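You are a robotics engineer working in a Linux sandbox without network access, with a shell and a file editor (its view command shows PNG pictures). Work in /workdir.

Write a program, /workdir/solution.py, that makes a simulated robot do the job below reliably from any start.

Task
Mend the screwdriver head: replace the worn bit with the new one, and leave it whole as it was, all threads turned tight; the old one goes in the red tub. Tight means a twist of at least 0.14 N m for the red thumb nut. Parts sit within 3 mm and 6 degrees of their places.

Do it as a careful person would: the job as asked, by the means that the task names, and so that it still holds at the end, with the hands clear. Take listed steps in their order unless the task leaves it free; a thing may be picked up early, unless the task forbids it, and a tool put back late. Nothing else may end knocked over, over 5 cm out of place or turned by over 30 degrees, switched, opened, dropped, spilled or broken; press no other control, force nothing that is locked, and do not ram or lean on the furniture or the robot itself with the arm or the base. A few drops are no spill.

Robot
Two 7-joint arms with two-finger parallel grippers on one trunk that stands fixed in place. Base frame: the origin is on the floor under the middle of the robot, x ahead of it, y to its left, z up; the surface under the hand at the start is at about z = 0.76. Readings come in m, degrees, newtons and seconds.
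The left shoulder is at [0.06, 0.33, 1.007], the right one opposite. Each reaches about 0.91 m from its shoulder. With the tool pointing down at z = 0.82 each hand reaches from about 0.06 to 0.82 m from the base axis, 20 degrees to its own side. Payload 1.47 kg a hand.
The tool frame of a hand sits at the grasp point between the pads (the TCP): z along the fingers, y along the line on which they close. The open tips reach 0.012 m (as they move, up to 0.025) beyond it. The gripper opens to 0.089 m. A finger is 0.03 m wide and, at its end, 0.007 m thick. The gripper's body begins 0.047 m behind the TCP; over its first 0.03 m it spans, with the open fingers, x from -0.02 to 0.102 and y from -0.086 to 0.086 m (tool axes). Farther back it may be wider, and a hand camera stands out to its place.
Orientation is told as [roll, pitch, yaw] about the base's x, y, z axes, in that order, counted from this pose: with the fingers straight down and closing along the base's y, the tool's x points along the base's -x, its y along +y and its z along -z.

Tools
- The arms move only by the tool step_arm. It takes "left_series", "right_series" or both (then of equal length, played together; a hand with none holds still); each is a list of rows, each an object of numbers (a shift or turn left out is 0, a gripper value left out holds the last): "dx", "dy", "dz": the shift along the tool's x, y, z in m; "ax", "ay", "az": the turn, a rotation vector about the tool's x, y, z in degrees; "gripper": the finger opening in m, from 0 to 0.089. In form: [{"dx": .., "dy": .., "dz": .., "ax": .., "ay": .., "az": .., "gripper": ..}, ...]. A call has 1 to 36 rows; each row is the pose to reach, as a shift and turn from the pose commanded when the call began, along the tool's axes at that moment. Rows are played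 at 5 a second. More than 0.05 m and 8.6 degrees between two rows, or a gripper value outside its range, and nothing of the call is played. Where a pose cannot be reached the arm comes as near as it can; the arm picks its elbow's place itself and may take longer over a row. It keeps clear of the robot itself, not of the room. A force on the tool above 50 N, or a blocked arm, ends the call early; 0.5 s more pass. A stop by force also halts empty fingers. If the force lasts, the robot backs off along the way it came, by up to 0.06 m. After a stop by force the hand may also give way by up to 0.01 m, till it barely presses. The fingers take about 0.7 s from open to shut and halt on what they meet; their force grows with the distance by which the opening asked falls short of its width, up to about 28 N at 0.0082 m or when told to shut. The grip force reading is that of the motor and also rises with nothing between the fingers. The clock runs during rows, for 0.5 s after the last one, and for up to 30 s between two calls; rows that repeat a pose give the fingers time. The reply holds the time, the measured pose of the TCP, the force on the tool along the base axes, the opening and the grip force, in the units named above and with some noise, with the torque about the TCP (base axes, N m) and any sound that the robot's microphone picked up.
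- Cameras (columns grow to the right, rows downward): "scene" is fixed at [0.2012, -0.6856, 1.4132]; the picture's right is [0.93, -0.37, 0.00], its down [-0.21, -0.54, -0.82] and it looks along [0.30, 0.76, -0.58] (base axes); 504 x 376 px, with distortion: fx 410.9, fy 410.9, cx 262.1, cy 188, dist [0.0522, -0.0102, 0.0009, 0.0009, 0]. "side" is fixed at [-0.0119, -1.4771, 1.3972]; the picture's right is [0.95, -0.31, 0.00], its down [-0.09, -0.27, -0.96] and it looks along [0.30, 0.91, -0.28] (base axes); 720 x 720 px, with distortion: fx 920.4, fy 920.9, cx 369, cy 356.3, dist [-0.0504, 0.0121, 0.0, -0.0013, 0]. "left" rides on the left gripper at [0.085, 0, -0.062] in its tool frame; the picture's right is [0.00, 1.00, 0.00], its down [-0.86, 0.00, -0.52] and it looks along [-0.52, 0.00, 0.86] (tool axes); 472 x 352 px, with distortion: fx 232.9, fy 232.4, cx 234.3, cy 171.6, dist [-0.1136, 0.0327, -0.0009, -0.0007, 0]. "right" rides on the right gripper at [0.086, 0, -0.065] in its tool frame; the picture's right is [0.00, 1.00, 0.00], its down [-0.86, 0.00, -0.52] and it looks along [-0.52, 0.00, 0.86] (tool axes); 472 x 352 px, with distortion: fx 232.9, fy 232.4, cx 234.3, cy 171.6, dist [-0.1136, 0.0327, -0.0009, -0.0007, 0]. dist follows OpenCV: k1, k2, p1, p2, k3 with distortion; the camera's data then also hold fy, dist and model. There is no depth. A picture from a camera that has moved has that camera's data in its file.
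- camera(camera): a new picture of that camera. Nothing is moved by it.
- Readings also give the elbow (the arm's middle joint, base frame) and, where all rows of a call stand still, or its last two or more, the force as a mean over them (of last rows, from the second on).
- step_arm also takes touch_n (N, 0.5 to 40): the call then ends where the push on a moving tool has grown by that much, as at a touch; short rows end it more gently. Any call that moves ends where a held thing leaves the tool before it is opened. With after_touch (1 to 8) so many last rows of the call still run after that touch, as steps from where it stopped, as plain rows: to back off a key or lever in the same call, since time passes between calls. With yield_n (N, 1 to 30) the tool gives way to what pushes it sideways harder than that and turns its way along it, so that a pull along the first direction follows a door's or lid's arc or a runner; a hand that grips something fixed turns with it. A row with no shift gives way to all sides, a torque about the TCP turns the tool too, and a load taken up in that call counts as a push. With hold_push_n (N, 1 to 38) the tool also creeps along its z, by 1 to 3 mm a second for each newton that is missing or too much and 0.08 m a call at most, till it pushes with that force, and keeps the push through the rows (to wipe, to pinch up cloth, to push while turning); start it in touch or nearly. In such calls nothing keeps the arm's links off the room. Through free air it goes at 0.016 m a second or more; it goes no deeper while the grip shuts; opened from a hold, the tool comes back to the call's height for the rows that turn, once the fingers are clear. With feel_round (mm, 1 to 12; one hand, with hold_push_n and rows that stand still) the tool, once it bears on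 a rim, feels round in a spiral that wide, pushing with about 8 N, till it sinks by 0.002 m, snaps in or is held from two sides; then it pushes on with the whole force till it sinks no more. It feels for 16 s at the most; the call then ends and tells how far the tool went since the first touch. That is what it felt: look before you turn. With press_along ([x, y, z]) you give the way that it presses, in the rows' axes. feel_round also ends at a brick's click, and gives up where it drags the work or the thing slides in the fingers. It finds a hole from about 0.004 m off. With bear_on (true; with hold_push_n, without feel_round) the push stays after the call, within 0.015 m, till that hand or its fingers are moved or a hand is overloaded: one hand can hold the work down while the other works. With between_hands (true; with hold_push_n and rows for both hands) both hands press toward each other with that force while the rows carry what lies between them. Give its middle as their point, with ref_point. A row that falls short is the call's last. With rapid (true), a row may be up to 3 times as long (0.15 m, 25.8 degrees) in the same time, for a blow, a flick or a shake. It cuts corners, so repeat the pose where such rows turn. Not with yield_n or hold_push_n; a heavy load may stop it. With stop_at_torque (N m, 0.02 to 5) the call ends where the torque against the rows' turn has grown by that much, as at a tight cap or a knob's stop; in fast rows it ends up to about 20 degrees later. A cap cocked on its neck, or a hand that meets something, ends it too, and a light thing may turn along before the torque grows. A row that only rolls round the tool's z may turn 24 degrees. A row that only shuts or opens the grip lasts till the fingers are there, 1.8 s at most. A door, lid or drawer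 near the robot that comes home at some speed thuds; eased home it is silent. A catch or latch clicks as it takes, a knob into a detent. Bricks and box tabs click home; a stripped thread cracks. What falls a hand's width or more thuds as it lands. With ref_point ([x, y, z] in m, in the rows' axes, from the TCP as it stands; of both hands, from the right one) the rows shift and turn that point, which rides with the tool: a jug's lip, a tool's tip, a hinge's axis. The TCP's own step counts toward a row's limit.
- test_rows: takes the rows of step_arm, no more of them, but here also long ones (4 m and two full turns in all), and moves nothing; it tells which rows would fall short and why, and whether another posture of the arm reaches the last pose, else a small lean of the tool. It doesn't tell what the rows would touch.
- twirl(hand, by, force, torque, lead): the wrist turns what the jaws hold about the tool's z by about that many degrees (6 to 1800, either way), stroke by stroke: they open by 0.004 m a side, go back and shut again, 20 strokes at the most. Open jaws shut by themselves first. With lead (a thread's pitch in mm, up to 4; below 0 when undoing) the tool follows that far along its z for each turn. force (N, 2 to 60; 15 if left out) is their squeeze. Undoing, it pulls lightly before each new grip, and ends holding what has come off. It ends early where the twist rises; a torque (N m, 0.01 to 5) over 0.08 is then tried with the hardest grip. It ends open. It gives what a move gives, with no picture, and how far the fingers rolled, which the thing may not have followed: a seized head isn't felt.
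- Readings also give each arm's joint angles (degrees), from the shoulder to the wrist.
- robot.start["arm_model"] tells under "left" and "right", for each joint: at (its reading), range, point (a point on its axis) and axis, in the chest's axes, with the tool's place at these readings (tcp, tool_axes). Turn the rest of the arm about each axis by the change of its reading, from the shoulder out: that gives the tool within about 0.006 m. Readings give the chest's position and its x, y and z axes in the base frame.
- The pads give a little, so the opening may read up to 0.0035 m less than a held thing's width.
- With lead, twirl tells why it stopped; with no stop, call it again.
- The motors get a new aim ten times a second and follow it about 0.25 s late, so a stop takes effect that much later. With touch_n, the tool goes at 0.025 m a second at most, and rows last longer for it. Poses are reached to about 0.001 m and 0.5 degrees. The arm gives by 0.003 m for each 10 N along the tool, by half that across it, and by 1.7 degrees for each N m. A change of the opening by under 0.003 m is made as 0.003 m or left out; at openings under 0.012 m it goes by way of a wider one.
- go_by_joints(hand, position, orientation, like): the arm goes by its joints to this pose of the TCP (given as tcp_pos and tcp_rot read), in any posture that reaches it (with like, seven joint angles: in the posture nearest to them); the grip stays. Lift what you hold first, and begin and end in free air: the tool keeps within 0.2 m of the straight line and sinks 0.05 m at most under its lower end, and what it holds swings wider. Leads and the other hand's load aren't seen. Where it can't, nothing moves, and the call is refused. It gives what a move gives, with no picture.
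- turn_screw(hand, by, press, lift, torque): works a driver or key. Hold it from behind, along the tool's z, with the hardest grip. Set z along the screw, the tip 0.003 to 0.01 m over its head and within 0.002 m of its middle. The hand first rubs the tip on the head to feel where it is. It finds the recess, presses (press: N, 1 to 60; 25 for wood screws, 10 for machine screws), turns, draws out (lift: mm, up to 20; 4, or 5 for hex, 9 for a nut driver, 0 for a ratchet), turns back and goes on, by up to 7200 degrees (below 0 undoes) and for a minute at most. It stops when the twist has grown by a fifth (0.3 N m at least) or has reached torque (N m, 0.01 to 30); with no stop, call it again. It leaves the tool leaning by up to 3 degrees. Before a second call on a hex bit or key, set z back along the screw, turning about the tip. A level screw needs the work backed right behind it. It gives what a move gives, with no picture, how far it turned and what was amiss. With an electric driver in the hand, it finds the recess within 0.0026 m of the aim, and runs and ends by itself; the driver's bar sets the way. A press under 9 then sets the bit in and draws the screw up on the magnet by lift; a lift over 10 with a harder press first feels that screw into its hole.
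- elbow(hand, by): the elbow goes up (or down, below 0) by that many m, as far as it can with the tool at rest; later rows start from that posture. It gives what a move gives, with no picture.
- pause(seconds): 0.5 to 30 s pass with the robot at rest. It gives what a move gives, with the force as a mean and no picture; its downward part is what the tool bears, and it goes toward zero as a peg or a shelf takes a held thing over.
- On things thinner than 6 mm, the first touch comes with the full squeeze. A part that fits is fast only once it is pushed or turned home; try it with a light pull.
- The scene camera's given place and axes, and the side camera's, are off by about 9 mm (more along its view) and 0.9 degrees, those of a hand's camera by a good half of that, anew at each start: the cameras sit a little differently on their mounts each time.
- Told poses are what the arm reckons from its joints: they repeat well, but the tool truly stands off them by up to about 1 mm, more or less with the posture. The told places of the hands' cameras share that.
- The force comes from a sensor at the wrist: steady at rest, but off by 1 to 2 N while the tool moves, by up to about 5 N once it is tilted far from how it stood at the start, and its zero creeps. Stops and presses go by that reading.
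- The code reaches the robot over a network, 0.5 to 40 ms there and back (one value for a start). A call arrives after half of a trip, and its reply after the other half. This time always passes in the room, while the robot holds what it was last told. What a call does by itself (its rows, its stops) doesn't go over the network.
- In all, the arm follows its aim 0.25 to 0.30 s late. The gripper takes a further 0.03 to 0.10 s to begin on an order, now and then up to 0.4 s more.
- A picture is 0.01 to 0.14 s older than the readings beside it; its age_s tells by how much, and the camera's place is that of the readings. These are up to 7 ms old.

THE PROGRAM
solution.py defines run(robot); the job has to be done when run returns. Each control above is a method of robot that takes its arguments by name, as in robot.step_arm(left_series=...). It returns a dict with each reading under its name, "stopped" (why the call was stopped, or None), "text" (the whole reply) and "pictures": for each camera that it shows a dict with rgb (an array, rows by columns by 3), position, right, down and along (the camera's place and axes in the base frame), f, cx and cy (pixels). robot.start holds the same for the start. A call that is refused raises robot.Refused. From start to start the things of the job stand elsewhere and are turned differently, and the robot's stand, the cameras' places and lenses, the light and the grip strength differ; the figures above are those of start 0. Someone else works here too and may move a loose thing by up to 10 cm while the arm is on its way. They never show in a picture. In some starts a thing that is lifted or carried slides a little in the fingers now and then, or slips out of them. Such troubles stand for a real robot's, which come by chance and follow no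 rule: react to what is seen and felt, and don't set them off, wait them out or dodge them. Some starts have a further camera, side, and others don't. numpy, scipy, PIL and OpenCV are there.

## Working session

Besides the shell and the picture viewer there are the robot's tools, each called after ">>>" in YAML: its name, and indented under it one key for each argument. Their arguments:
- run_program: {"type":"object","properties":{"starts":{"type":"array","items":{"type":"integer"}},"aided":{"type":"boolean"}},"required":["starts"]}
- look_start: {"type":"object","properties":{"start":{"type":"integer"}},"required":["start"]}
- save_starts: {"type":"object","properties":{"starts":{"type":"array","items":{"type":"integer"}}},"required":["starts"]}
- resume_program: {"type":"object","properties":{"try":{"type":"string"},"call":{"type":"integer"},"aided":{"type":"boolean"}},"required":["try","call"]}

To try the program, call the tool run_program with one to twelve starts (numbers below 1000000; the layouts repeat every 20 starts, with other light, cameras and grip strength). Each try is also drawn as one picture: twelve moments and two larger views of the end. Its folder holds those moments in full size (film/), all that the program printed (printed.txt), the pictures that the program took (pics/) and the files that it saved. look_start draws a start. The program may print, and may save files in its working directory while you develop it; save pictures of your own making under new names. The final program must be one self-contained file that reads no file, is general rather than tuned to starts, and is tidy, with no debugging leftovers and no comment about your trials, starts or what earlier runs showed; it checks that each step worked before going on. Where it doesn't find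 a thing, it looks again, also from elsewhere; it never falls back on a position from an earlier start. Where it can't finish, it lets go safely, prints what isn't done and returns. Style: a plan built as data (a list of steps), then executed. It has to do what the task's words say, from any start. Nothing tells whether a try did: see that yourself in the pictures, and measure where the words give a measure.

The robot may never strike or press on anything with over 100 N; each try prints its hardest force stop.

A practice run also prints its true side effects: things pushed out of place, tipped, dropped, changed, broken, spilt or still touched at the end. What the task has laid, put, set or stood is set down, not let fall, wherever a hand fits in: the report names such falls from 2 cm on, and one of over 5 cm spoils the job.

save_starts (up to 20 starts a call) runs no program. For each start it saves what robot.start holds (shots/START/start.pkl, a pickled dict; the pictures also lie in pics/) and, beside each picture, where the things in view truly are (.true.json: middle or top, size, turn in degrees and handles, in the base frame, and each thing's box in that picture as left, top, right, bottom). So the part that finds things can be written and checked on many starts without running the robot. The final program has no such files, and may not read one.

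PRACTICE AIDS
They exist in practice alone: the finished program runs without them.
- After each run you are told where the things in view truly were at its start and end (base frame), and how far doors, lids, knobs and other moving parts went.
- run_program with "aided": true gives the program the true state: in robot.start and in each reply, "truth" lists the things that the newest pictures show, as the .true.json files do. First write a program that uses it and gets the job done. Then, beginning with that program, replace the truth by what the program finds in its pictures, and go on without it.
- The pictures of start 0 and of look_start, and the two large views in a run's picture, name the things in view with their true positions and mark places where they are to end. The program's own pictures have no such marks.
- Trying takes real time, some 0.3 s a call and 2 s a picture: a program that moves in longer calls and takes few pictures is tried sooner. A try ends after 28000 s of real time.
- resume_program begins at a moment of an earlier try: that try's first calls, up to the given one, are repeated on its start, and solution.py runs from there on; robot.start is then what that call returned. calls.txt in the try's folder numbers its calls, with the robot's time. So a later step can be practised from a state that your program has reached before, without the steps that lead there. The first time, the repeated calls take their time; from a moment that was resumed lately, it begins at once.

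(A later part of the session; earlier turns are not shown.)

>>> resume_program:
  try: "014_start5"
  call: 203
  aided: true

```text
start 5: the program ran to its end; ended at 368 s after 41 calls; force stops 0; side effects: none; picture: runs/016_start5/film.png
truly, at the start (base frame, m): service stand middle [0.595, -0.089, 0.83], turned -59.0 degrees; new bit middle [0.597, -0.378, 0.8], turned -120.0 degrees; brass barrel middle [0.595, -0.089, 0.848], turned -59.0 degrees; nose yoke middle [0.588, -0.093, 0.897], turned -59.0 degrees; red thumb nut middle [0.574, -0.055, 0.891], turned -59.0 degrees; red thumb nut middle [0.616, -0.123, 0.891], turned -59.0 degrees; head scrap top [0.472, 0.174, 0.764], turned -96.0 degrees; red tub middle [0.472, 0.174, 0.777], turned -96.0 degrees
truly, at the end (base frame, m): service stand middle [0.595, -0.089, 0.83], turned -59.0 degrees; new bit middle [0.597, -0.378, 0.8], turned -120.0 degrees; return spring middle [0.596, -0.089, 0.861], turned -58.0 degrees; brass barrel middle [0.372, 0.002, 0.785], turned -43.0 degrees; nose yoke middle [0.434, -0.326, 0.784], turned -28.0 degrees; black collar middle [0.595, -0.089, 0.84], turned -59.0 degrees; red thumb nut middle [0.432, -0.199, 0.766], turned -63.0 degrees; red thumb nut middle [0.506, -0.223, 0.766], turned -64.0 degrees; worn bit middle [0.595, -0.089, 0.859], turned -59.0 degrees; head scrap top [0.472, 0.174, 0.764], turned -96.0 degrees; round sticker middle [0.729, -0.177, 0.76], turned -13.0 degrees; tape strip middle [0.691, -0.247, 0.76], turned -84.0 degrees; screwdriver head leaflet middle [0.861, -0.071, 0.893], turned -85.0 degrees; red tub middle [0.472, 0.174, 0.777], turned -96.0 degrees; green bit stand middle [0.597, -0.378,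 0.769], turned -120.0 degrees; torn foam tray middle [0.804, -0.389, 0.767], turned -87.0 degrees
truly, parts that move: screwdriver trigger turns from 0 (shut) to 3 (open) degrees: -0 at the start, -0 to -0 on the way, -0 at the end; screwdriver direction switch slides from -4 (shut) to 4 (open) mm: -4 at the start, -4 to -4 on the way, -4 at the end; separator door turns from 0 (shut) to 110 (open) degrees: 0 at the start, 0 to 0 on the way, 0 at the end
start [0.5956, -0.0882, 0.8783] [-0.3, 0.4, 0.3] 0.0233 [] [('spring', [0.595, -0.089, 0.861], 0), ('collar', [0.595, -0.089, 0.84], 0)]
shut 0.006 [0.5954, -0.0884, 0.8849] [-1.7, -0.2, 0.4] 0.0132 [] [('spring', [0.595, -0.089, 0.861], 0), ('collar', [0.595, -0.089, 0.84], 0)]
  up [0.5953, -0.0884, 0.8849] [0.5, 1.1, -3.9] 0.0132 [] []
  up [0.5953, -0.0884, 0.8849] [1.8, 1.8, -8.0] 0.0132 [] []
  up [0.5969, -0.0877, 0.8947] [-1.4, 0.7, 2.2] 0.0132 [] [('spring', [0.598, -0.088, 0.872], 0), ('collar', [0.595, -0.089, 0.84], 0)]
shut 0.003 [0.5957, -0.0884, 0.882] [-0.4, 0.7, 0.2] 0.0132 [] [('spring', [0.596, -0.089, 0.861], 0), ('collar', [0.595, -0.089, 0.84], 0)]
  up [0.5957, -0.0885, 0.8821] [0.9, 1.3, -3.5] 0.0132 [] []
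  up [0.5958, -0.0887, 0.8857] [-0.6, 0.2, -0.1] 0.0132 [] []
  up [0.5959, -0.0884, 0.8883] [-0.3, 0.3, -0.1] 0.0132 [] [('spring', [0.596, -0.089, 0.867], 0), ('collar', [0.595, -0.089, 0.84], 0)]
shut 0.0015 [0.5958, -0.0887, 0.8801] [-0.3, 0.2, 0.1] 0.0132 [] [('spring', [0.596, -0.089, 0.861], 0), ('collar', [0.595, -0.089, 0.84], 0)]
  up [0.5958, -0.0885, 0.882] [-0.5, 0.3, 0.3] 0.0132 [] []
  up [0.596, -0.0886, 0.8844] [-0.5, 0.5, 0.3] 0.0132 [] []
  up [0.5957, -0.0886, 0.8863] [-0.4, 0.4, 0.1] 0.0132 [] [('spring', [0.596, -0.089, 0.867], 0), ('collar', [0.595, -0.089, 0.84], 0)]
shut 0 [0.5959, -0.0886, 0.8788] [-0.6, 0.4, 0.0] 0.0132 [] [('spring', [0.596, -0.089, 0.861], 0), ('collar', [0.595, -0.089, 0.84], 0)]
  up [0.596, -0.0884, 0.8808] [-0.4, 0.6, 0.2] 0.0132 [] []
  up [0.5961, -0.0884, 0.883] [-0.4, 0.7, 0.1] 0.0132 [] []
  up [0.5962, -0.0885, 0.8853] [-0.3, 0.5, 0.1] 0.0132 [] [('spring', [0.596, -0.089, 0.867], 0), ('collar', [0.595, -0.089, 0.84], 0)]
```

```bash
cd /workdir; cat > solution.py <<'E'
import cv2, numpy as np
def run(robot):
    def rep(tag,r,look=True):
        t=robot.camera(camera='right')['truth'] if look else []
        print(tag, r['right_tcp_pos'], r['right_contact_force'], r['right_torque'], [l for l in r['text'].split('\n') if 'heard' in l], [(x['name'][-6:],x['centre'],x['yaw']) for x in t if any(n in x['name'] for n in ('collar','spring'))])
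    r=robot.step_arm(right_series=[{'gripper':0.0}]*2); rep('shut',r)
    for a in (3,7,20):
        r=robot.step_arm(right_series=[{'az':a}]); rep('twist',r)
    for k in range(6):
        r=robot.step_arm(right_series=[{'dz':-0.001}]); rep('  up',r,k==5)
    r=robot.step_arm(right_series=[{'dz':0.001*i} for i in range(1,10)]); rep('down',r)
    for k in range(8):
        r=robot.step_arm(right_series=[{'dz':-0.001}]); rep('  up',r,k==7)
E
```

```text
(no output)
```

>>> resume_program:
  try: "014_start5"
  call: 203
  aided: true

```text
start 5: the program ran to its end; ended at 355 s after 26 calls; force stops 0; side effects: head spring is still touched; picture: runs/017_start5/film.png
truly, at the start (base frame, m): service stand middle [0.595, -0.089, 0.83], turned -59.0 degrees; new bit middle [0.597, -0.378, 0.8], turned -120.0 degrees; brass barrel middle [0.595, -0.089, 0.848], turned -59.0 degrees; nose yoke middle [0.588, -0.093, 0.897], turned -59.0 degrees; red thumb nut middle [0.574, -0.055, 0.891], turned -59.0 degrees; red thumb nut middle [0.616, -0.123, 0.891], turned -59.0 degrees; head scrap top [0.472, 0.174, 0.764], turned -96.0 degrees; red tub middle [0.472, 0.174, 0.777], turned -96.0 degrees
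truly, at the end (base frame, m): service stand middle [0.595, -0.089, 0.83], turned -59.0 degrees; new bit middle [0.597, -0.378, 0.8], turned -120.0 degrees; return spring middle [0.596, -0.089, 0.866], turned -70.0 degrees; brass barrel middle [0.372, 0.002, 0.785], turned -43.0 degrees; nose yoke middle [0.434, -0.326, 0.784], turned -28.0 degrees; black collar middle [0.595, -0.089, 0.841], turned -74.0 degrees; red thumb nut middle [0.432, -0.199, 0.766], turned -63.0 degrees; red thumb nut middle [0.506, -0.223, 0.766], turned -64.0 degrees; worn bit middle [0.595, -0.089, 0.859], turned -58.0 degrees; head scrap top [0.472, 0.174, 0.764], turned -96.0 degrees; round sticker middle [0.729, -0.177, 0.76], turned -13.0 degrees; tape strip middle [0.691, -0.247, 0.76], turned -84.0 degrees; screwdriver head leaflet middle [0.861, -0.071, 0.893], turned -85.0 degrees; red tub middle [0.472, 0.174, 0.777], turned -96.0 degrees; green bit stand middle [0.597, -0.378, 0.769], turned -120.0 degrees; torn foam tray middle [0.804, -0.389, 0.767], turned -87.0 degrees
shut [0.5956, -0.0882, 0.8782] [-0.3, 0.6, 0.3] [-0.1, -0.05, -0.01] [] [('spring', [0.596, -0.089, 0.861], -58.0), ('collar', [0.595, -0.089, 0.84], -59.0)]
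twist [0.5956, -0.0881, 0.8783] [-0.5, 0.8, 0.3] [-0.05, -0.07, 0.01] [] [('spring', [0.596, -0.089, 0.861], -61.0), ('collar', [0.595, -0.089, 0.84], -61.0)]
twist [0.5955, -0.0879, 0.8782] [0.0, 0.9, 0.1] [-0.15, -0.07, 0.02] [] [('spring', [0.596, -0.089, 0.861], -65.0), ('collar', [0.595, -0.089, 0.84], -65.0)]
twist [0.5958, -0.0878, 0.8782] [0.3, 1.2, 0.4] [-0.11, -0.07, 0.02] [] [('spring', [0.596, -0.089, 0.861], -70.0), ('collar', [0.595, -0.089, 0.84], -70.0)]
  up [0.5957, -0.0878, 0.8783] [2.2, 2.5, 0.4] [-0.04, -0.11, -0.02] [] []
  up [0.5957, -0.0878, 0.8783] [1.5, 1.8, -1.7] [-0.09, -0.09, -0.02] [] []
  up [0.5959, -0.0886, 0.8835] [-0.3, 0.6, -0.1] [-0.09, -0.04, -0.01] [] []
  up [0.596, -0.0885, 0.8827] [-0.4, 0.6, 0.0] [-0.09, -0.07, -0.01] [] []
  up [0.5961, -0.0881, 0.8837] [-0.4, 0.6, 0.0] [-0.1, -0.06, -0.01] [] []
  up [0.5959, -0.0883, 0.8849] [-0.5, 0.5, 0.1] [-0.08, -0.09, -0.01] [] [('spring', [0.596, -0.089, 0.867], -70.0), ('collar', [0.595, -0.089, 0.84], -70.0)]
down [0.5957, -0.0888, 0.8783] [-3.1, -0.8, 5.0] [-0.1, -0.02, 0.0] [] [('spring', [0.596, -0.089, 0.861], -70.0), ('collar', [0.595, -0.089, 0.84], -70.0)]
  up [0.5957, -0.0888, 0.8783] [-2.5, -0.5, 3.6] [-0.07, -0.05, 0.01] [] []
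  up [0.5957, -0.0888, 0.8783] [-1.3, 0.0, 2.5] [-0.06, -0.06, 0.0] [] []
  up [0.5957, -0.0888, 0.8783] [-0.4, 0.5, 0.9] [-0.06, -0.11, 0.01] [] []
  up [0.5957, -0.0888, 0.8783] [0.3, 0.7, -1.6] [-0.03, -0.12, 0.01] [] []
  up [0.5957, -0.0888, 0.8783] [0.5, 0.8, -4.4] [-0.02, -0.13, 0.0] [] []
  up [0.5957, -0.0888, 0.8784] [0.7, 1.1, -7.2] [-0.03, -0.14, 0.0] [] []
  up [0.5957, -0.0888, 0.8784] [0.9, 1.1, -10.0] [-0.08, -0.16, 0.0] [] []
  up [0.5959, -0.0887, 0.8837] [-0.1, 0.5, -0.4] [-0.07, 0.0, -0.01] ['heard: pop'] [('spring', [0.596, -0.089, 0.866], -70.0), ('collar', [0.595, -0.089, 0.841], -74.0)]
```

```bash
cd /workdir; cat > solution.py <<'E'
import cv2, numpy as np
def run(robot):
    def rep(tag,r,look=False):
        t=robot.camera(camera='right')['truth'] if look else []
        print(tag, r['right_tcp_pos'][2], r['right_contact_force'], [l for l in r['text'].split('\n') if 'heard' in l], [(x['name'][-6:],x['centre']) for x in t if any(n in x['name'] for n in ('collar','spring','service'))])
    r=robot.step_arm(right_series=[{'gripper':0.0}]*2)
    for trial in range(7):
        r=robot.step_arm(right_series=[{'dz':-0.0015}]); rep('lock?',r)
        A=np.arange(1,33)*np.pi/4
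        rows=[{'dx':0.003*np.sin(a),'dy':0.003*np.cos(a)*min(1,a/1.5),'dz':-0.0045*a/A[-1]} for a in A]+[{'dz':-0.0045}]
        r=robot.step_arm(right_series=rows); rep('  helix',r)
        r=robot.step_arm(right_series=[{'dz':-0.002*i} for i in range(1,7)]); rep('  up',r,True)
        dx,dy=np.random.RandomState(trial).uniform(-0.001,0.001,2)
        r=robot.step_arm(right_series=[{'dz':0.003*i,'dx':dx*(i==7),'dy':dy*(i==7)} for i in range(1,8)])
        r=robot.step_arm(right_series=[{'dz':-0.003,'dx':-dx,'dy':-dy}])
E
```

```text
(no output)
```

>>> resume_program:
  try: "014_start5"
  call: 203
  aided: true

```text
start 5: the program ran to its end; ended at 426 s after 43 calls; force stops 0; side effects: head spring is still touched; picture: runs/018_start5/film.png
truly, at the start (base frame, m): service stand middle [0.595, -0.089, 0.83], turned -59.0 degrees; new bit middle [0.597, -0.378, 0.8], turned -120.0 degrees; brass barrel middle [0.595, -0.089, 0.848], turned -59.0 degrees; nose yoke middle [0.588, -0.093, 0.897], turned -59.0 degrees; red thumb nut middle [0.574, -0.055, 0.891], turned -59.0 degrees; red thumb nut middle [0.616, -0.123, 0.891], turned -59.0 degrees; head scrap top [0.472, 0.174, 0.764], turned -96.0 degrees; red tub middle [0.472, 0.174, 0.777], turned -96.0 degrees
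truly, at the end (base frame, m): service stand middle [0.595, -0.089, 0.83], turned -59.0 degrees; new bit middle [0.597, -0.378, 0.8], turned -120.0 degrees; return spring middle [0.596, -0.089, 0.861], turned -59.0 degrees; brass barrel middle [0.372, 0.002, 0.785], turned -43.0 degrees; nose yoke middle [0.434, -0.326, 0.784], turned -28.0 degrees; black collar middle [0.595, -0.089, 0.84], turned -59.0 degrees; red thumb nut middle [0.432, -0.199, 0.766], turned -63.0 degrees; red thumb nut middle [0.506, -0.223, 0.766], turned -64.0 degrees; worn bit middle [0.595, -0.089, 0.859], turned -59.0 degrees; head scrap top [0.472, 0.174, 0.764], turned -96.0 degrees; round sticker middle [0.729, -0.177, 0.76], turned -13.0 degrees; tape strip middle [0.691, -0.247, 0.76], turned -84.0 degrees; screwdriver head leaflet middle [0.861, -0.071, 0.893], turned -85.0 degrees; red tub middle [0.472, 0.174, 0.777], turned -96.0 degrees; green bit stand middle [0.597, -0.378, 0.769], turned -120.0 degrees; torn foam tray middle [0.804, -0.389, 0.767], turned -87.0 degrees
lock? 0.8783 [1.2, 1.1, -3.9] [] []
  helix 0.8846 [-0.5, 0.6, 0.2] [] []
  up 0.8969 [-0.4, 0.6, 0.3] [] [(' stand', [0.595, -0.089, 0.83]), ('spring', [0.596, -0.089, 0.879]), ('collar', [0.595, -0.089, 0.84])]
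lock? 0.8802 [-0.3, 0.5, 0.3] [] []
  helix 0.8845 [-0.3, 0.6, 0.5] [] []
  up 0.897 [-0.5, 0.3, 0.3] [] [(' stand', [0.595, -0.089, 0.83]), ('spring', [0.596, -0.089, 0.879]), ('collar', [0.595, -0.089, 0.84])]
lock? 0.8804 [-0.6, 0.6, 0.1] [] []
  helix 0.8847 [-0.4, 0.4, 0.2] [] []
  up 0.897 [-0.4, 0.7, 0.0] [] [(' stand', [0.595, -0.089, 0.83]), ('spring', [0.596, -0.089, 0.879]), ('collar', [0.595, -0.089, 0.84])]
lock? 0.8785 [1.1, 0.8, -3.7] [] []
  helix 0.8849 [-0.2, 0.6, 0.2] [] []
  up 0.8974 [-0.3, 0.7, 0.4] [] [(' stand', [0.595, -0.089, 0.83]), ('spring', [0.596, -0.089, 0.879]), ('collar', [0.595, -0.089, 0.84])]
lock? 0.8784 [1.2, 1.3, -3.7] [] []
  helix 0.8843 [-0.4, 0.4, 0.4] [] []
  up 0.8968 [-0.3, 0.5, 0.2] [] [(' stand', [0.595, -0.089, 0.83]), ('spring', [0.596, -0.089, 0.879]), ('collar', [0.595, -0.089, 0.84])]
lock? 0.8784 [1.1, 1.2, -3.7] [] []
  helix 0.8847 [-0.3, 0.4, 0.1] [] []
  up 0.8966 [-0.4, 0.5, 0.5] [] [(' stand', [0.595, -0.089, 0.83]), ('spring', [0.596, -0.089, 0.879]), ('collar', [0.595, -0.089, 0.84])]
lock? 0.8783 [1.2, 1.2, -3.3] [] []
  helix 0.8842 [-0.3, 0.4, 0.4] [] []
  up 0.8972 [-0.4, 0.4, 0.2] [] [(' stand', [0.595, -0.089, 0.83]), ('spring', [0.596, -0.089, 0.879]), ('collar', [0.595, -0.089, 0.84])]
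```

```bash
cd /workdir; cp dev/sol_014.py solution.py; for s in 3 4 0; do echo "#### $s"; grep -v " pic \|press\|turned\| pull\| grip\|drawn" runs/014_start$s/log.txt | sed 's/stopped in row.*//; s/\] \[.*F / F /' | cut -c1-150 | awk '/== fit new/,0' | grep -v "collar did\|^  shift 0.000[0-5]" | tail -42; done
```

```text
#### 3
  shift 0.0007
  sunk new bit 13.4 t420 [0.4377, -0.1947, 0.888 F [0.2, 0.0, 0.0] Tz 0.01 w 0.0039 
  felt -0.2 t424 [0.437, -0.1945, 0.8744 F [0.2, -0.1, -0.1] Tz 0.01 w 0.0039 the right tool went since the first touch: [-0.0008, 0.0001, -0.0134] 
  felt top -0.4 t432 [0.4375, -0.1953, 0.9176 F [0.4, -0.2, 0.6] Tz 0.01 w 0.0 
== fit collar t432 [  8.6  -9.8  10.9 135.9   2.   53.7 -79.9]
  seen collar at [ 0.5555 -0.085 ] -> (array([ 0.5556, -0.0852,  0.771 ]), array([0., 0., 1.]), 0.0, 0.93) true [0.555, -0.085, 0.771] -79.0 0
  hold [-0.2452 -0.     16.001 ] 0.0
  shift 0.0012
  sunk collar -0.7 t469 [0.437, -0.1947, 0.8573 F [-0.1, -0.3, 0.1] Tz 0.01 w 0.0179 
  felt top 1.8 t479 [0.4376, -0.1942, 0.8778 F [0.4, 0.0, 0.2] Tz 0.01 w 0.0073 
  felt top 0.4 t496 [0.4378, -0.1945, 0.8764 F [0.0, -0.2, 0.3] Tz 0.01 w 0.0073 
== fit spring t496 [  3.9  -5.6  15.7 138.9   2.3  46.7 -80.3]
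  seen spring at [ 0.3454 -0.3249] -> (array([ 0.3458, -0.3253,  0.7695]), array([0., 0., 1.]), 0.0, 0.9) true [0.345, -0.325, 0.769] -104.0 0
  hold [-0.0386 -0.     18.0003] 0.0
  shift 0.0008
  sunk spring 0.1 t527 [0.4378, -0.1946, 0.8786 F [0.3, -0.4, 0.0] Tz 0.03 w 0.0132 
  felt top 0.2 t536 [0.4376, -0.1946, 0.8952 F [0.1, -0.2, 0.2] Tz 0.01 w 0.0073 
== fit barrel t536 [  2.6  -8.   17.  137.9   2.8  49.6 -80.4]
  seen barrel at [ 0.6059 -0.2408] -> (array([ 0.6061, -0.2413,  0.785 ]), array([0., 0., 1.]), 0.0, 0.89) true [0.605, -0.241, 0.785] -96.0 0
  hold [ 0.0398  0.     17.2002] 0.0
  sunk barrel -0.0 t569 [0.4375, -0.1953, 0.8652 F [-0.2, -0.3, 0.1] Tz 0.01 w 0.0252 
  felt top 0.5 t579 [0.438, -0.1948, 0.8985 F [-0.1, -0.1, 0.3] Tz 0.01 w 0.0165 
== fit yoke t579 [ -3.4  -8.5  22.8 137.5   3.9  50.3 -81.1]
  seen yoke at [0.3244 0.1519] -> (array([0.3244, 0.1516, 0.784 ]), array([0., 0., 1.]), -88.8, 1.0) true [0.315, 0.152, 0.784] -89.0 0
  hold [-0.1019 -0.     16.0998] 0.0
  shift 0.0006
  sunk yoke 0.2 t616 [0.4372, -0.1949, 0.9133 F [0.0, -0.2, 0.0] Tz 0.02 w 0.016 
  felt top 0.4 t625 [0.437, -0.195, 0.9104 F [0.1, -0.3, 0.3] Tz 0.01 w 0.0283 
== screw_on second nut t625 [-42.4 -18.3  59.5 136.1  19.3  54.9  -4. ]
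  seen second nut at [ 0.4228 -0.3552] -> (array([ 0.4232, -0.3542,  0.766 ]), array([0., 0., 1.]), 0.0, 0.84) true [0.422, -0.355, 0.766] -107.0 0
  hold [ 0.0616  0.     20.9007] 0.0
  sunk second nut -0.0 t662 [0.431, -0.1551, 0.9169 F [-0.3, -0.4, 0.3] Tz 0.03 w 0.0213 
  twists [0.11 0.18 0.22 0.27]
  felt top 0.5 t780 [0.4321, -0.1554, 0.9225 F [0.1, 0.1, 0.1] Tz 0.0 w 0.0092 
== screw_on first nut t780 [ 19.1  -8.    5.9 133.3   1.   54.9 -73.9]
  seen first nut at [ 0.3477 -0.0615] -> (array([ 0.3476, -0.0616,  0.766 ]), array([0., 0., 1.]), 0.0, 0.85) true [0.347, -0.062, 0.766] -50.0 0
  hold [ 0.5706  0.     20.6   ] 0.0
  sunk first nut -0.2 t813 [0.4427, -0.2354, 0.9164 F [-0.2, -0.1, 0.4] Tz 0.0 w 0.0207 
  twists [0.06 0.06 0.17 0.15 0.16 0.19 0.11]
  twists [0.11 0.15 0.21 0.22]
  felt top 0.4 t942 [0.4427, -0.2341, 0.9224 F [-0.3, 0.1, 0.4] Tz -0.01 w 0.0101 
== withdraw t942 [ -5.5 -11.9  18.9 136.6   4.7  54.7 -87.9]
#### 4
== fit new bit t389 [ 11.8  36.4  37.2  75.2   9.3  64.4 -75. ]
  seen new bit at [ 0.5792 -0.3593] -> (array([ 0.5792, -0.3593,  0.8   ]), array([0., 0., 1.]), 0.0, 0.0) true [0.579, -0.359, 0.8] -115.0 0
  hold [-0.0003  0.     16.3004] 0.0
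  sunk new bit 12.8 t429 [0.5395, -0.1721, 0.8881 F [-0.4, -0.8, 0.3] Tz 0.01 w 0.004 
  felt 0.2 t432 [0.539, -0.1722, 0.8755 F [-0.4, -0.7, 0.6] Tz 0.02 w 0.004 the right tool went since the first touch: [-0.0003, -0.0002, -0.0127] 
  felt top -1.0 t438 [0.5402, -0.1717, 0.917 F [-0.3, -0.8, 1.2] Tz 0.02 w 0.0 
== fit collar t438 [  3.9   9.8  15.1 113.8  -3.1  56.6 -22. ]
  seen collar at [ 0.3722 -0.0251] -> (array([ 0.3725, -0.0248,  0.771 ]), array([0., 0., 1.]), 0.0, 0.92) true [0.372, -0.025, 0.771] -105.0 0
  hold [-0.4153 -0.     16.5992] 0.0
  sunk collar -0.8 t471 [0.54, -0.1714, 0.8578 F [0.1, -1.1, 0.6] Tz 0.02 w 0.0188 
  felt top 1.6 t481 [0.5396, -0.172, 0.8776 F [-0.2, -1.2, 0.7] Tz 0.02 w 0.0084 
  felt top 0.1 t496 [0.5394, -0.1721, 0.8761 F [-0.4, -1.1, 0.7] Tz 0.02 w 0.0084 
== fit spring t496 [ -5.9  13.9  25.4 116.9  -7.6  50.7 -18.9]
  seen spring at [ 0.3902 -0.1152] -> None true [0.474, -0.107, 0.769] -116.0 0
  seen spring at [ 0.4739 -0.1071] -> (array([ 0.4735, -0.107 ,  0.7695]), array([0., 0., 1.]), 0.0, 0.88) true [0.474, -0.107, 0.769] -116.0 0
  hold [-0.3127 -0.     18.2995] 0.0
  sunk spring -0.2 t544 [0.5395, -0.1713, 0.8786 F [-0.1, -1.0, 0.4] Tz 0.03 w 0.0131 
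  felt top -0.1 t552 [0.5396, -0.1723, 0.8949 F [0.0, -1.2, 0.3] Tz 0.02 w 0.0072 
== fit barrel t552 [-20.4  14.6  41.1 115.2 -11.8  54.3 -15.3]
  seen barrel at [0.531  0.0051] -> (array([0.5305, 0.0051, 0.785 ]), array([0., 0., 1.]), 0.0, 0.88) true [0.531, 0.005, 0.785] -115.0 0
  hold [ 0.2967 -0.     17.0991] 0.0
  sunk barrel -0.2 t590 [0.5397, -0.1721, 0.8649 F [-0.4, -1.4, -0.1] Tz 0.03 w 0.026 
  felt top 0.5 t601 [0.5398, -0.1716, 0.8985 F [-0.1, -1.0, 0.3] Tz 0.04 w 0.0173 
== fit yoke t601 [  8.4  11.   10.4 115.4  -2.5  53.6 -22.5]
  seen yoke at [ 0.4178 -0.3488] -> (array([ 0.4178, -0.349 ,  0.784 ]), array([0., 0., 1.]), -153.2, 1.0) true [0.414, -0.341, 0.784] -153.0 0
  hold [-0.4533 -0.     15.7992] 0.0
  sunk yoke 0.0 t634 [0.5388, -0.1711, 0.9128 F [0.0, -0.7, 0.2] Tz 0.04 w 0.016 
  felt top 0.2 t644 [0.5391, -0.1711, 0.9102 F [0.4, -0.9, 0.5] Tz 0.03 w 0.0283 
== screw_on second nut t644 [  9.6  10.1   9.2 114.4  -1.9  55.6  67.6]
  seen second nut at [ 0.4472 -0.0409] -> (array([ 0.4477, -0.0407,  0.766 ]), array([0., 0., 1.]), 0.0, 0.86) true [0.448, -0.041, 0.766] -118.0 0
  hold [ 0.1357 -0.     21.3   ] 0.0
  sunk second nut 0.0 t676 [0.5687, -0.145, 0.9173 F [0.1, -0.7, -0.1] Tz 0.06 w 0.022 
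  twists [0.16 0.21 0.21]
  felt top 0.3 t793 [0.5687, -0.145, 0.9223 F [-0.3, -1.0, 0.4] Tz 0.04 w 0.0097 
== screw_on first nut t793 [ -5.2  17.7  28.1 104.3  -9.4  60.4 -16. ]
  seen first nut at [ 0.3902 -0.2316] -> (array([ 0.3903, -0.232 ,  0.766 ]), array([0., 0., 1.]), 0.0, 0.86) true [0.391, -0.232, 0.766] -133.0 0
  hold [-0.0005 -0.     21.5   ] 0.0
  sunk first nut -0.2 t827 [0.5095, -0.1988, 0.9173 F [0.0, -1.0, 0.2] Tz 0.03 w 0.0217 
  twists [0.12 0.25 0.27]
  felt top 0.3 t948 [0.5102, -0.1989, 0.9223 F [-0.4, -1.0, 0.7] Tz 0.06 w 0.0101 
== withdraw t948 [-14.8   3.   31.4 121.6  -1.8  55.7 -24.9]
#### 0
  hold [ 0.0681 -0.     16.201 ] 0.0
  sunk collar -0.9 t700 [0.5661, -0.0232, 0.8573 F [-0.3, -0.8, 0.4] Tz 0.01 w 0.0184 
  felt top 1.1 t711 [0.5666, -0.0223, 0.8771 F [-0.1, -0.9, 0.7] Tz 0.01 w 0.0072 
  felt top 1.2 t736 [0.5664, -0.0226, 0.8772 F [-0.1, -0.7, 0.5] Tz 0.01 w 0.0087 
  hold [ 0.3999 -0.     16.5015] 0.0
  sunk collar -0.9 t764 [0.5662, -0.0236, 0.8576 F [-0.4, -0.7, 0.2] Tz 0.0 w 0.0184 
  felt top 1.2 t774 [0.566, -0.0228, 0.8772 F [-0.3, -0.8, 0.5] Tz 0.0 w 0.0072 
  felt top 1.2 t798 [0.5665, -0.0229, 0.8772 F [-0.2, -0.9, 0.7] Tz 0.01 w 0.0084 
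  hold [-0.3266  0.     16.3017] 0.0
  sunk collar -0.8 t827 [0.5653, -0.0225, 0.8575 F [-0.4, -0.8, 0.3] Tz 0.01 w 0.0181 
  felt top 1.1 t837 [0.5664, -0.0225, 0.8771 F [0.0, -0.7, 0.6] Tz 0.01 w 0.0072 
  felt top -0.1 t857 [0.5661, -0.0226, 0.8759 F [0.2, -0.6, 0.4] Tz 0.0 w 0.0072 
== fit spring t857 [ 14.9  29.7  19.9  93.8 -11.2  58.5 -74.9]
  seen spring at [ 0.4015 -0.1185] -> (array([ 0.4022, -0.1179,  0.7695]), array([0., 0., 1.]), 0.0, 0.86) true [0.402, -0.118, 0.769] -73.0 0
  hold [-0.3308 -0.     17.699 ] 0.0
  sunk spring 0.0 t888 [0.5657, -0.022, 0.8782 F [0.3, -1.1, 0.4] Tz -0.02 w 0.0131 
  felt top 0.0 t897 [0.5658, -0.0224, 0.895 F [-0.2, -1.2, 0.8] Tz 0.0 w 0.0072 
== fit barrel t897 [ 10.9  29.3  25.1  92.4 -13.5  61.3 -73.5]
  seen barrel at [0.3726 0.041 ] -> (array([0.3726, 0.041 , 0.785 ]), array([0., 0., 1.]), 0.0, 0.88) true [0.372, 0.041, 0.785] -55.0 0
  hold [-0.051   0.     17.3992] 0.0
  sunk barrel 0.1 t930 [0.5659, -0.0228, 0.8655 F [-0.2, -0.6, 0.3] Tz 0.01 w 0.0249 
  felt top 0.1 t941 [0.566, -0.0224, 0.8981 F [-0.2, -1.2, 0.6] Tz 0.0 w 0.0173 
== fit yoke t941 [  4.2  30.9  33.9  92.1 -18.8  62.6 -70.2]
  seen yoke at [ 0.6215 -0.2167] -> (array([ 0.6215, -0.216 ,  0.784 ]), array([0., 0., 1.]), -138.7, 1.0) true [0.615, -0.21, 0.784] -139.0 0
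  hold [-0.1825  0.     15.9997] 0.0
  sunk yoke 9.0 t972 [0.5656, -0.0231, 0.922 F [0.0, -0.8, -1.2] Tz 0.0 w 0.016 
  felt -2.4 t989 [0.5642, -0.0229, 0.9106 F [-0.9, -4.3, 5.1] Tz 0.05 w 0.016 the right tool went since the first touch: [-0.0019, 0.0001, -0.0022]
  felt top -0.2 t1000 [0.5653, -0.0224, 0.9098 F [-0.6, -1.2, 0.4] Tz 0.01 w 0.0283 
== screw_on second nut t1000 [ 14.7  27.7  20.5  91.1 -10.4  63.3  14.4]
  seen second nut at [ 0.4711 -0.1509] -> (array([ 0.4711, -0.1506,  0.766 ]), array([0., 0., 1.]), 0.0, 0.88) true [0.471, -0.151, 0.766] -77.0 0
  hold [ 0.2157  0.     20.6009] 0.0
  sunk second nut -0.2 t1034 [0.55, 0.0138, 0.9164 F [-0.8, -0.8, 0.5] Tz 0.01 w 0.0217 
  twists [0.13 0.17 0.18 0.12 0.09 0.06]
  twists [0.18 0.24 0.24]
  felt top 0.0 t1159 [0.5502, 0.0134, 0.922 F [-0.7, -1.0, 0.4] Tz -0.02 w 0.0104 
== screw_on first nut t1159 [  2.9  33.5  42.2  87.5 -23.4  68.1 -63.9]
  seen first nut at [ 0.4075 -0.0427] -> (array([ 0.4075, -0.0422,  0.766 ]), array([0., 0., 1.]), 0.0, 0.85) true [0.407, -0.043, 0.766] -54.0 0
  hold [-0.1262 -0.     21.2001] 0.0
  sunk first nut -0.3 t1199 [0.5813, -0.0598, 0.9169 F [0.0, -1.1, 0.3] Tz 0.0 w 0.022 
  twists [0.1  0.14 0.18 0.18 0.22]
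  felt top 0.0 t1320 [0.5818, -0.06, 0.922 F [-0.3, -1.1, 0.2] Tz 0.0 w 0.0101 
== withdraw t1320 [  2.6  28.   30.9  91.1 -15.5  65.4 -76.4]
```

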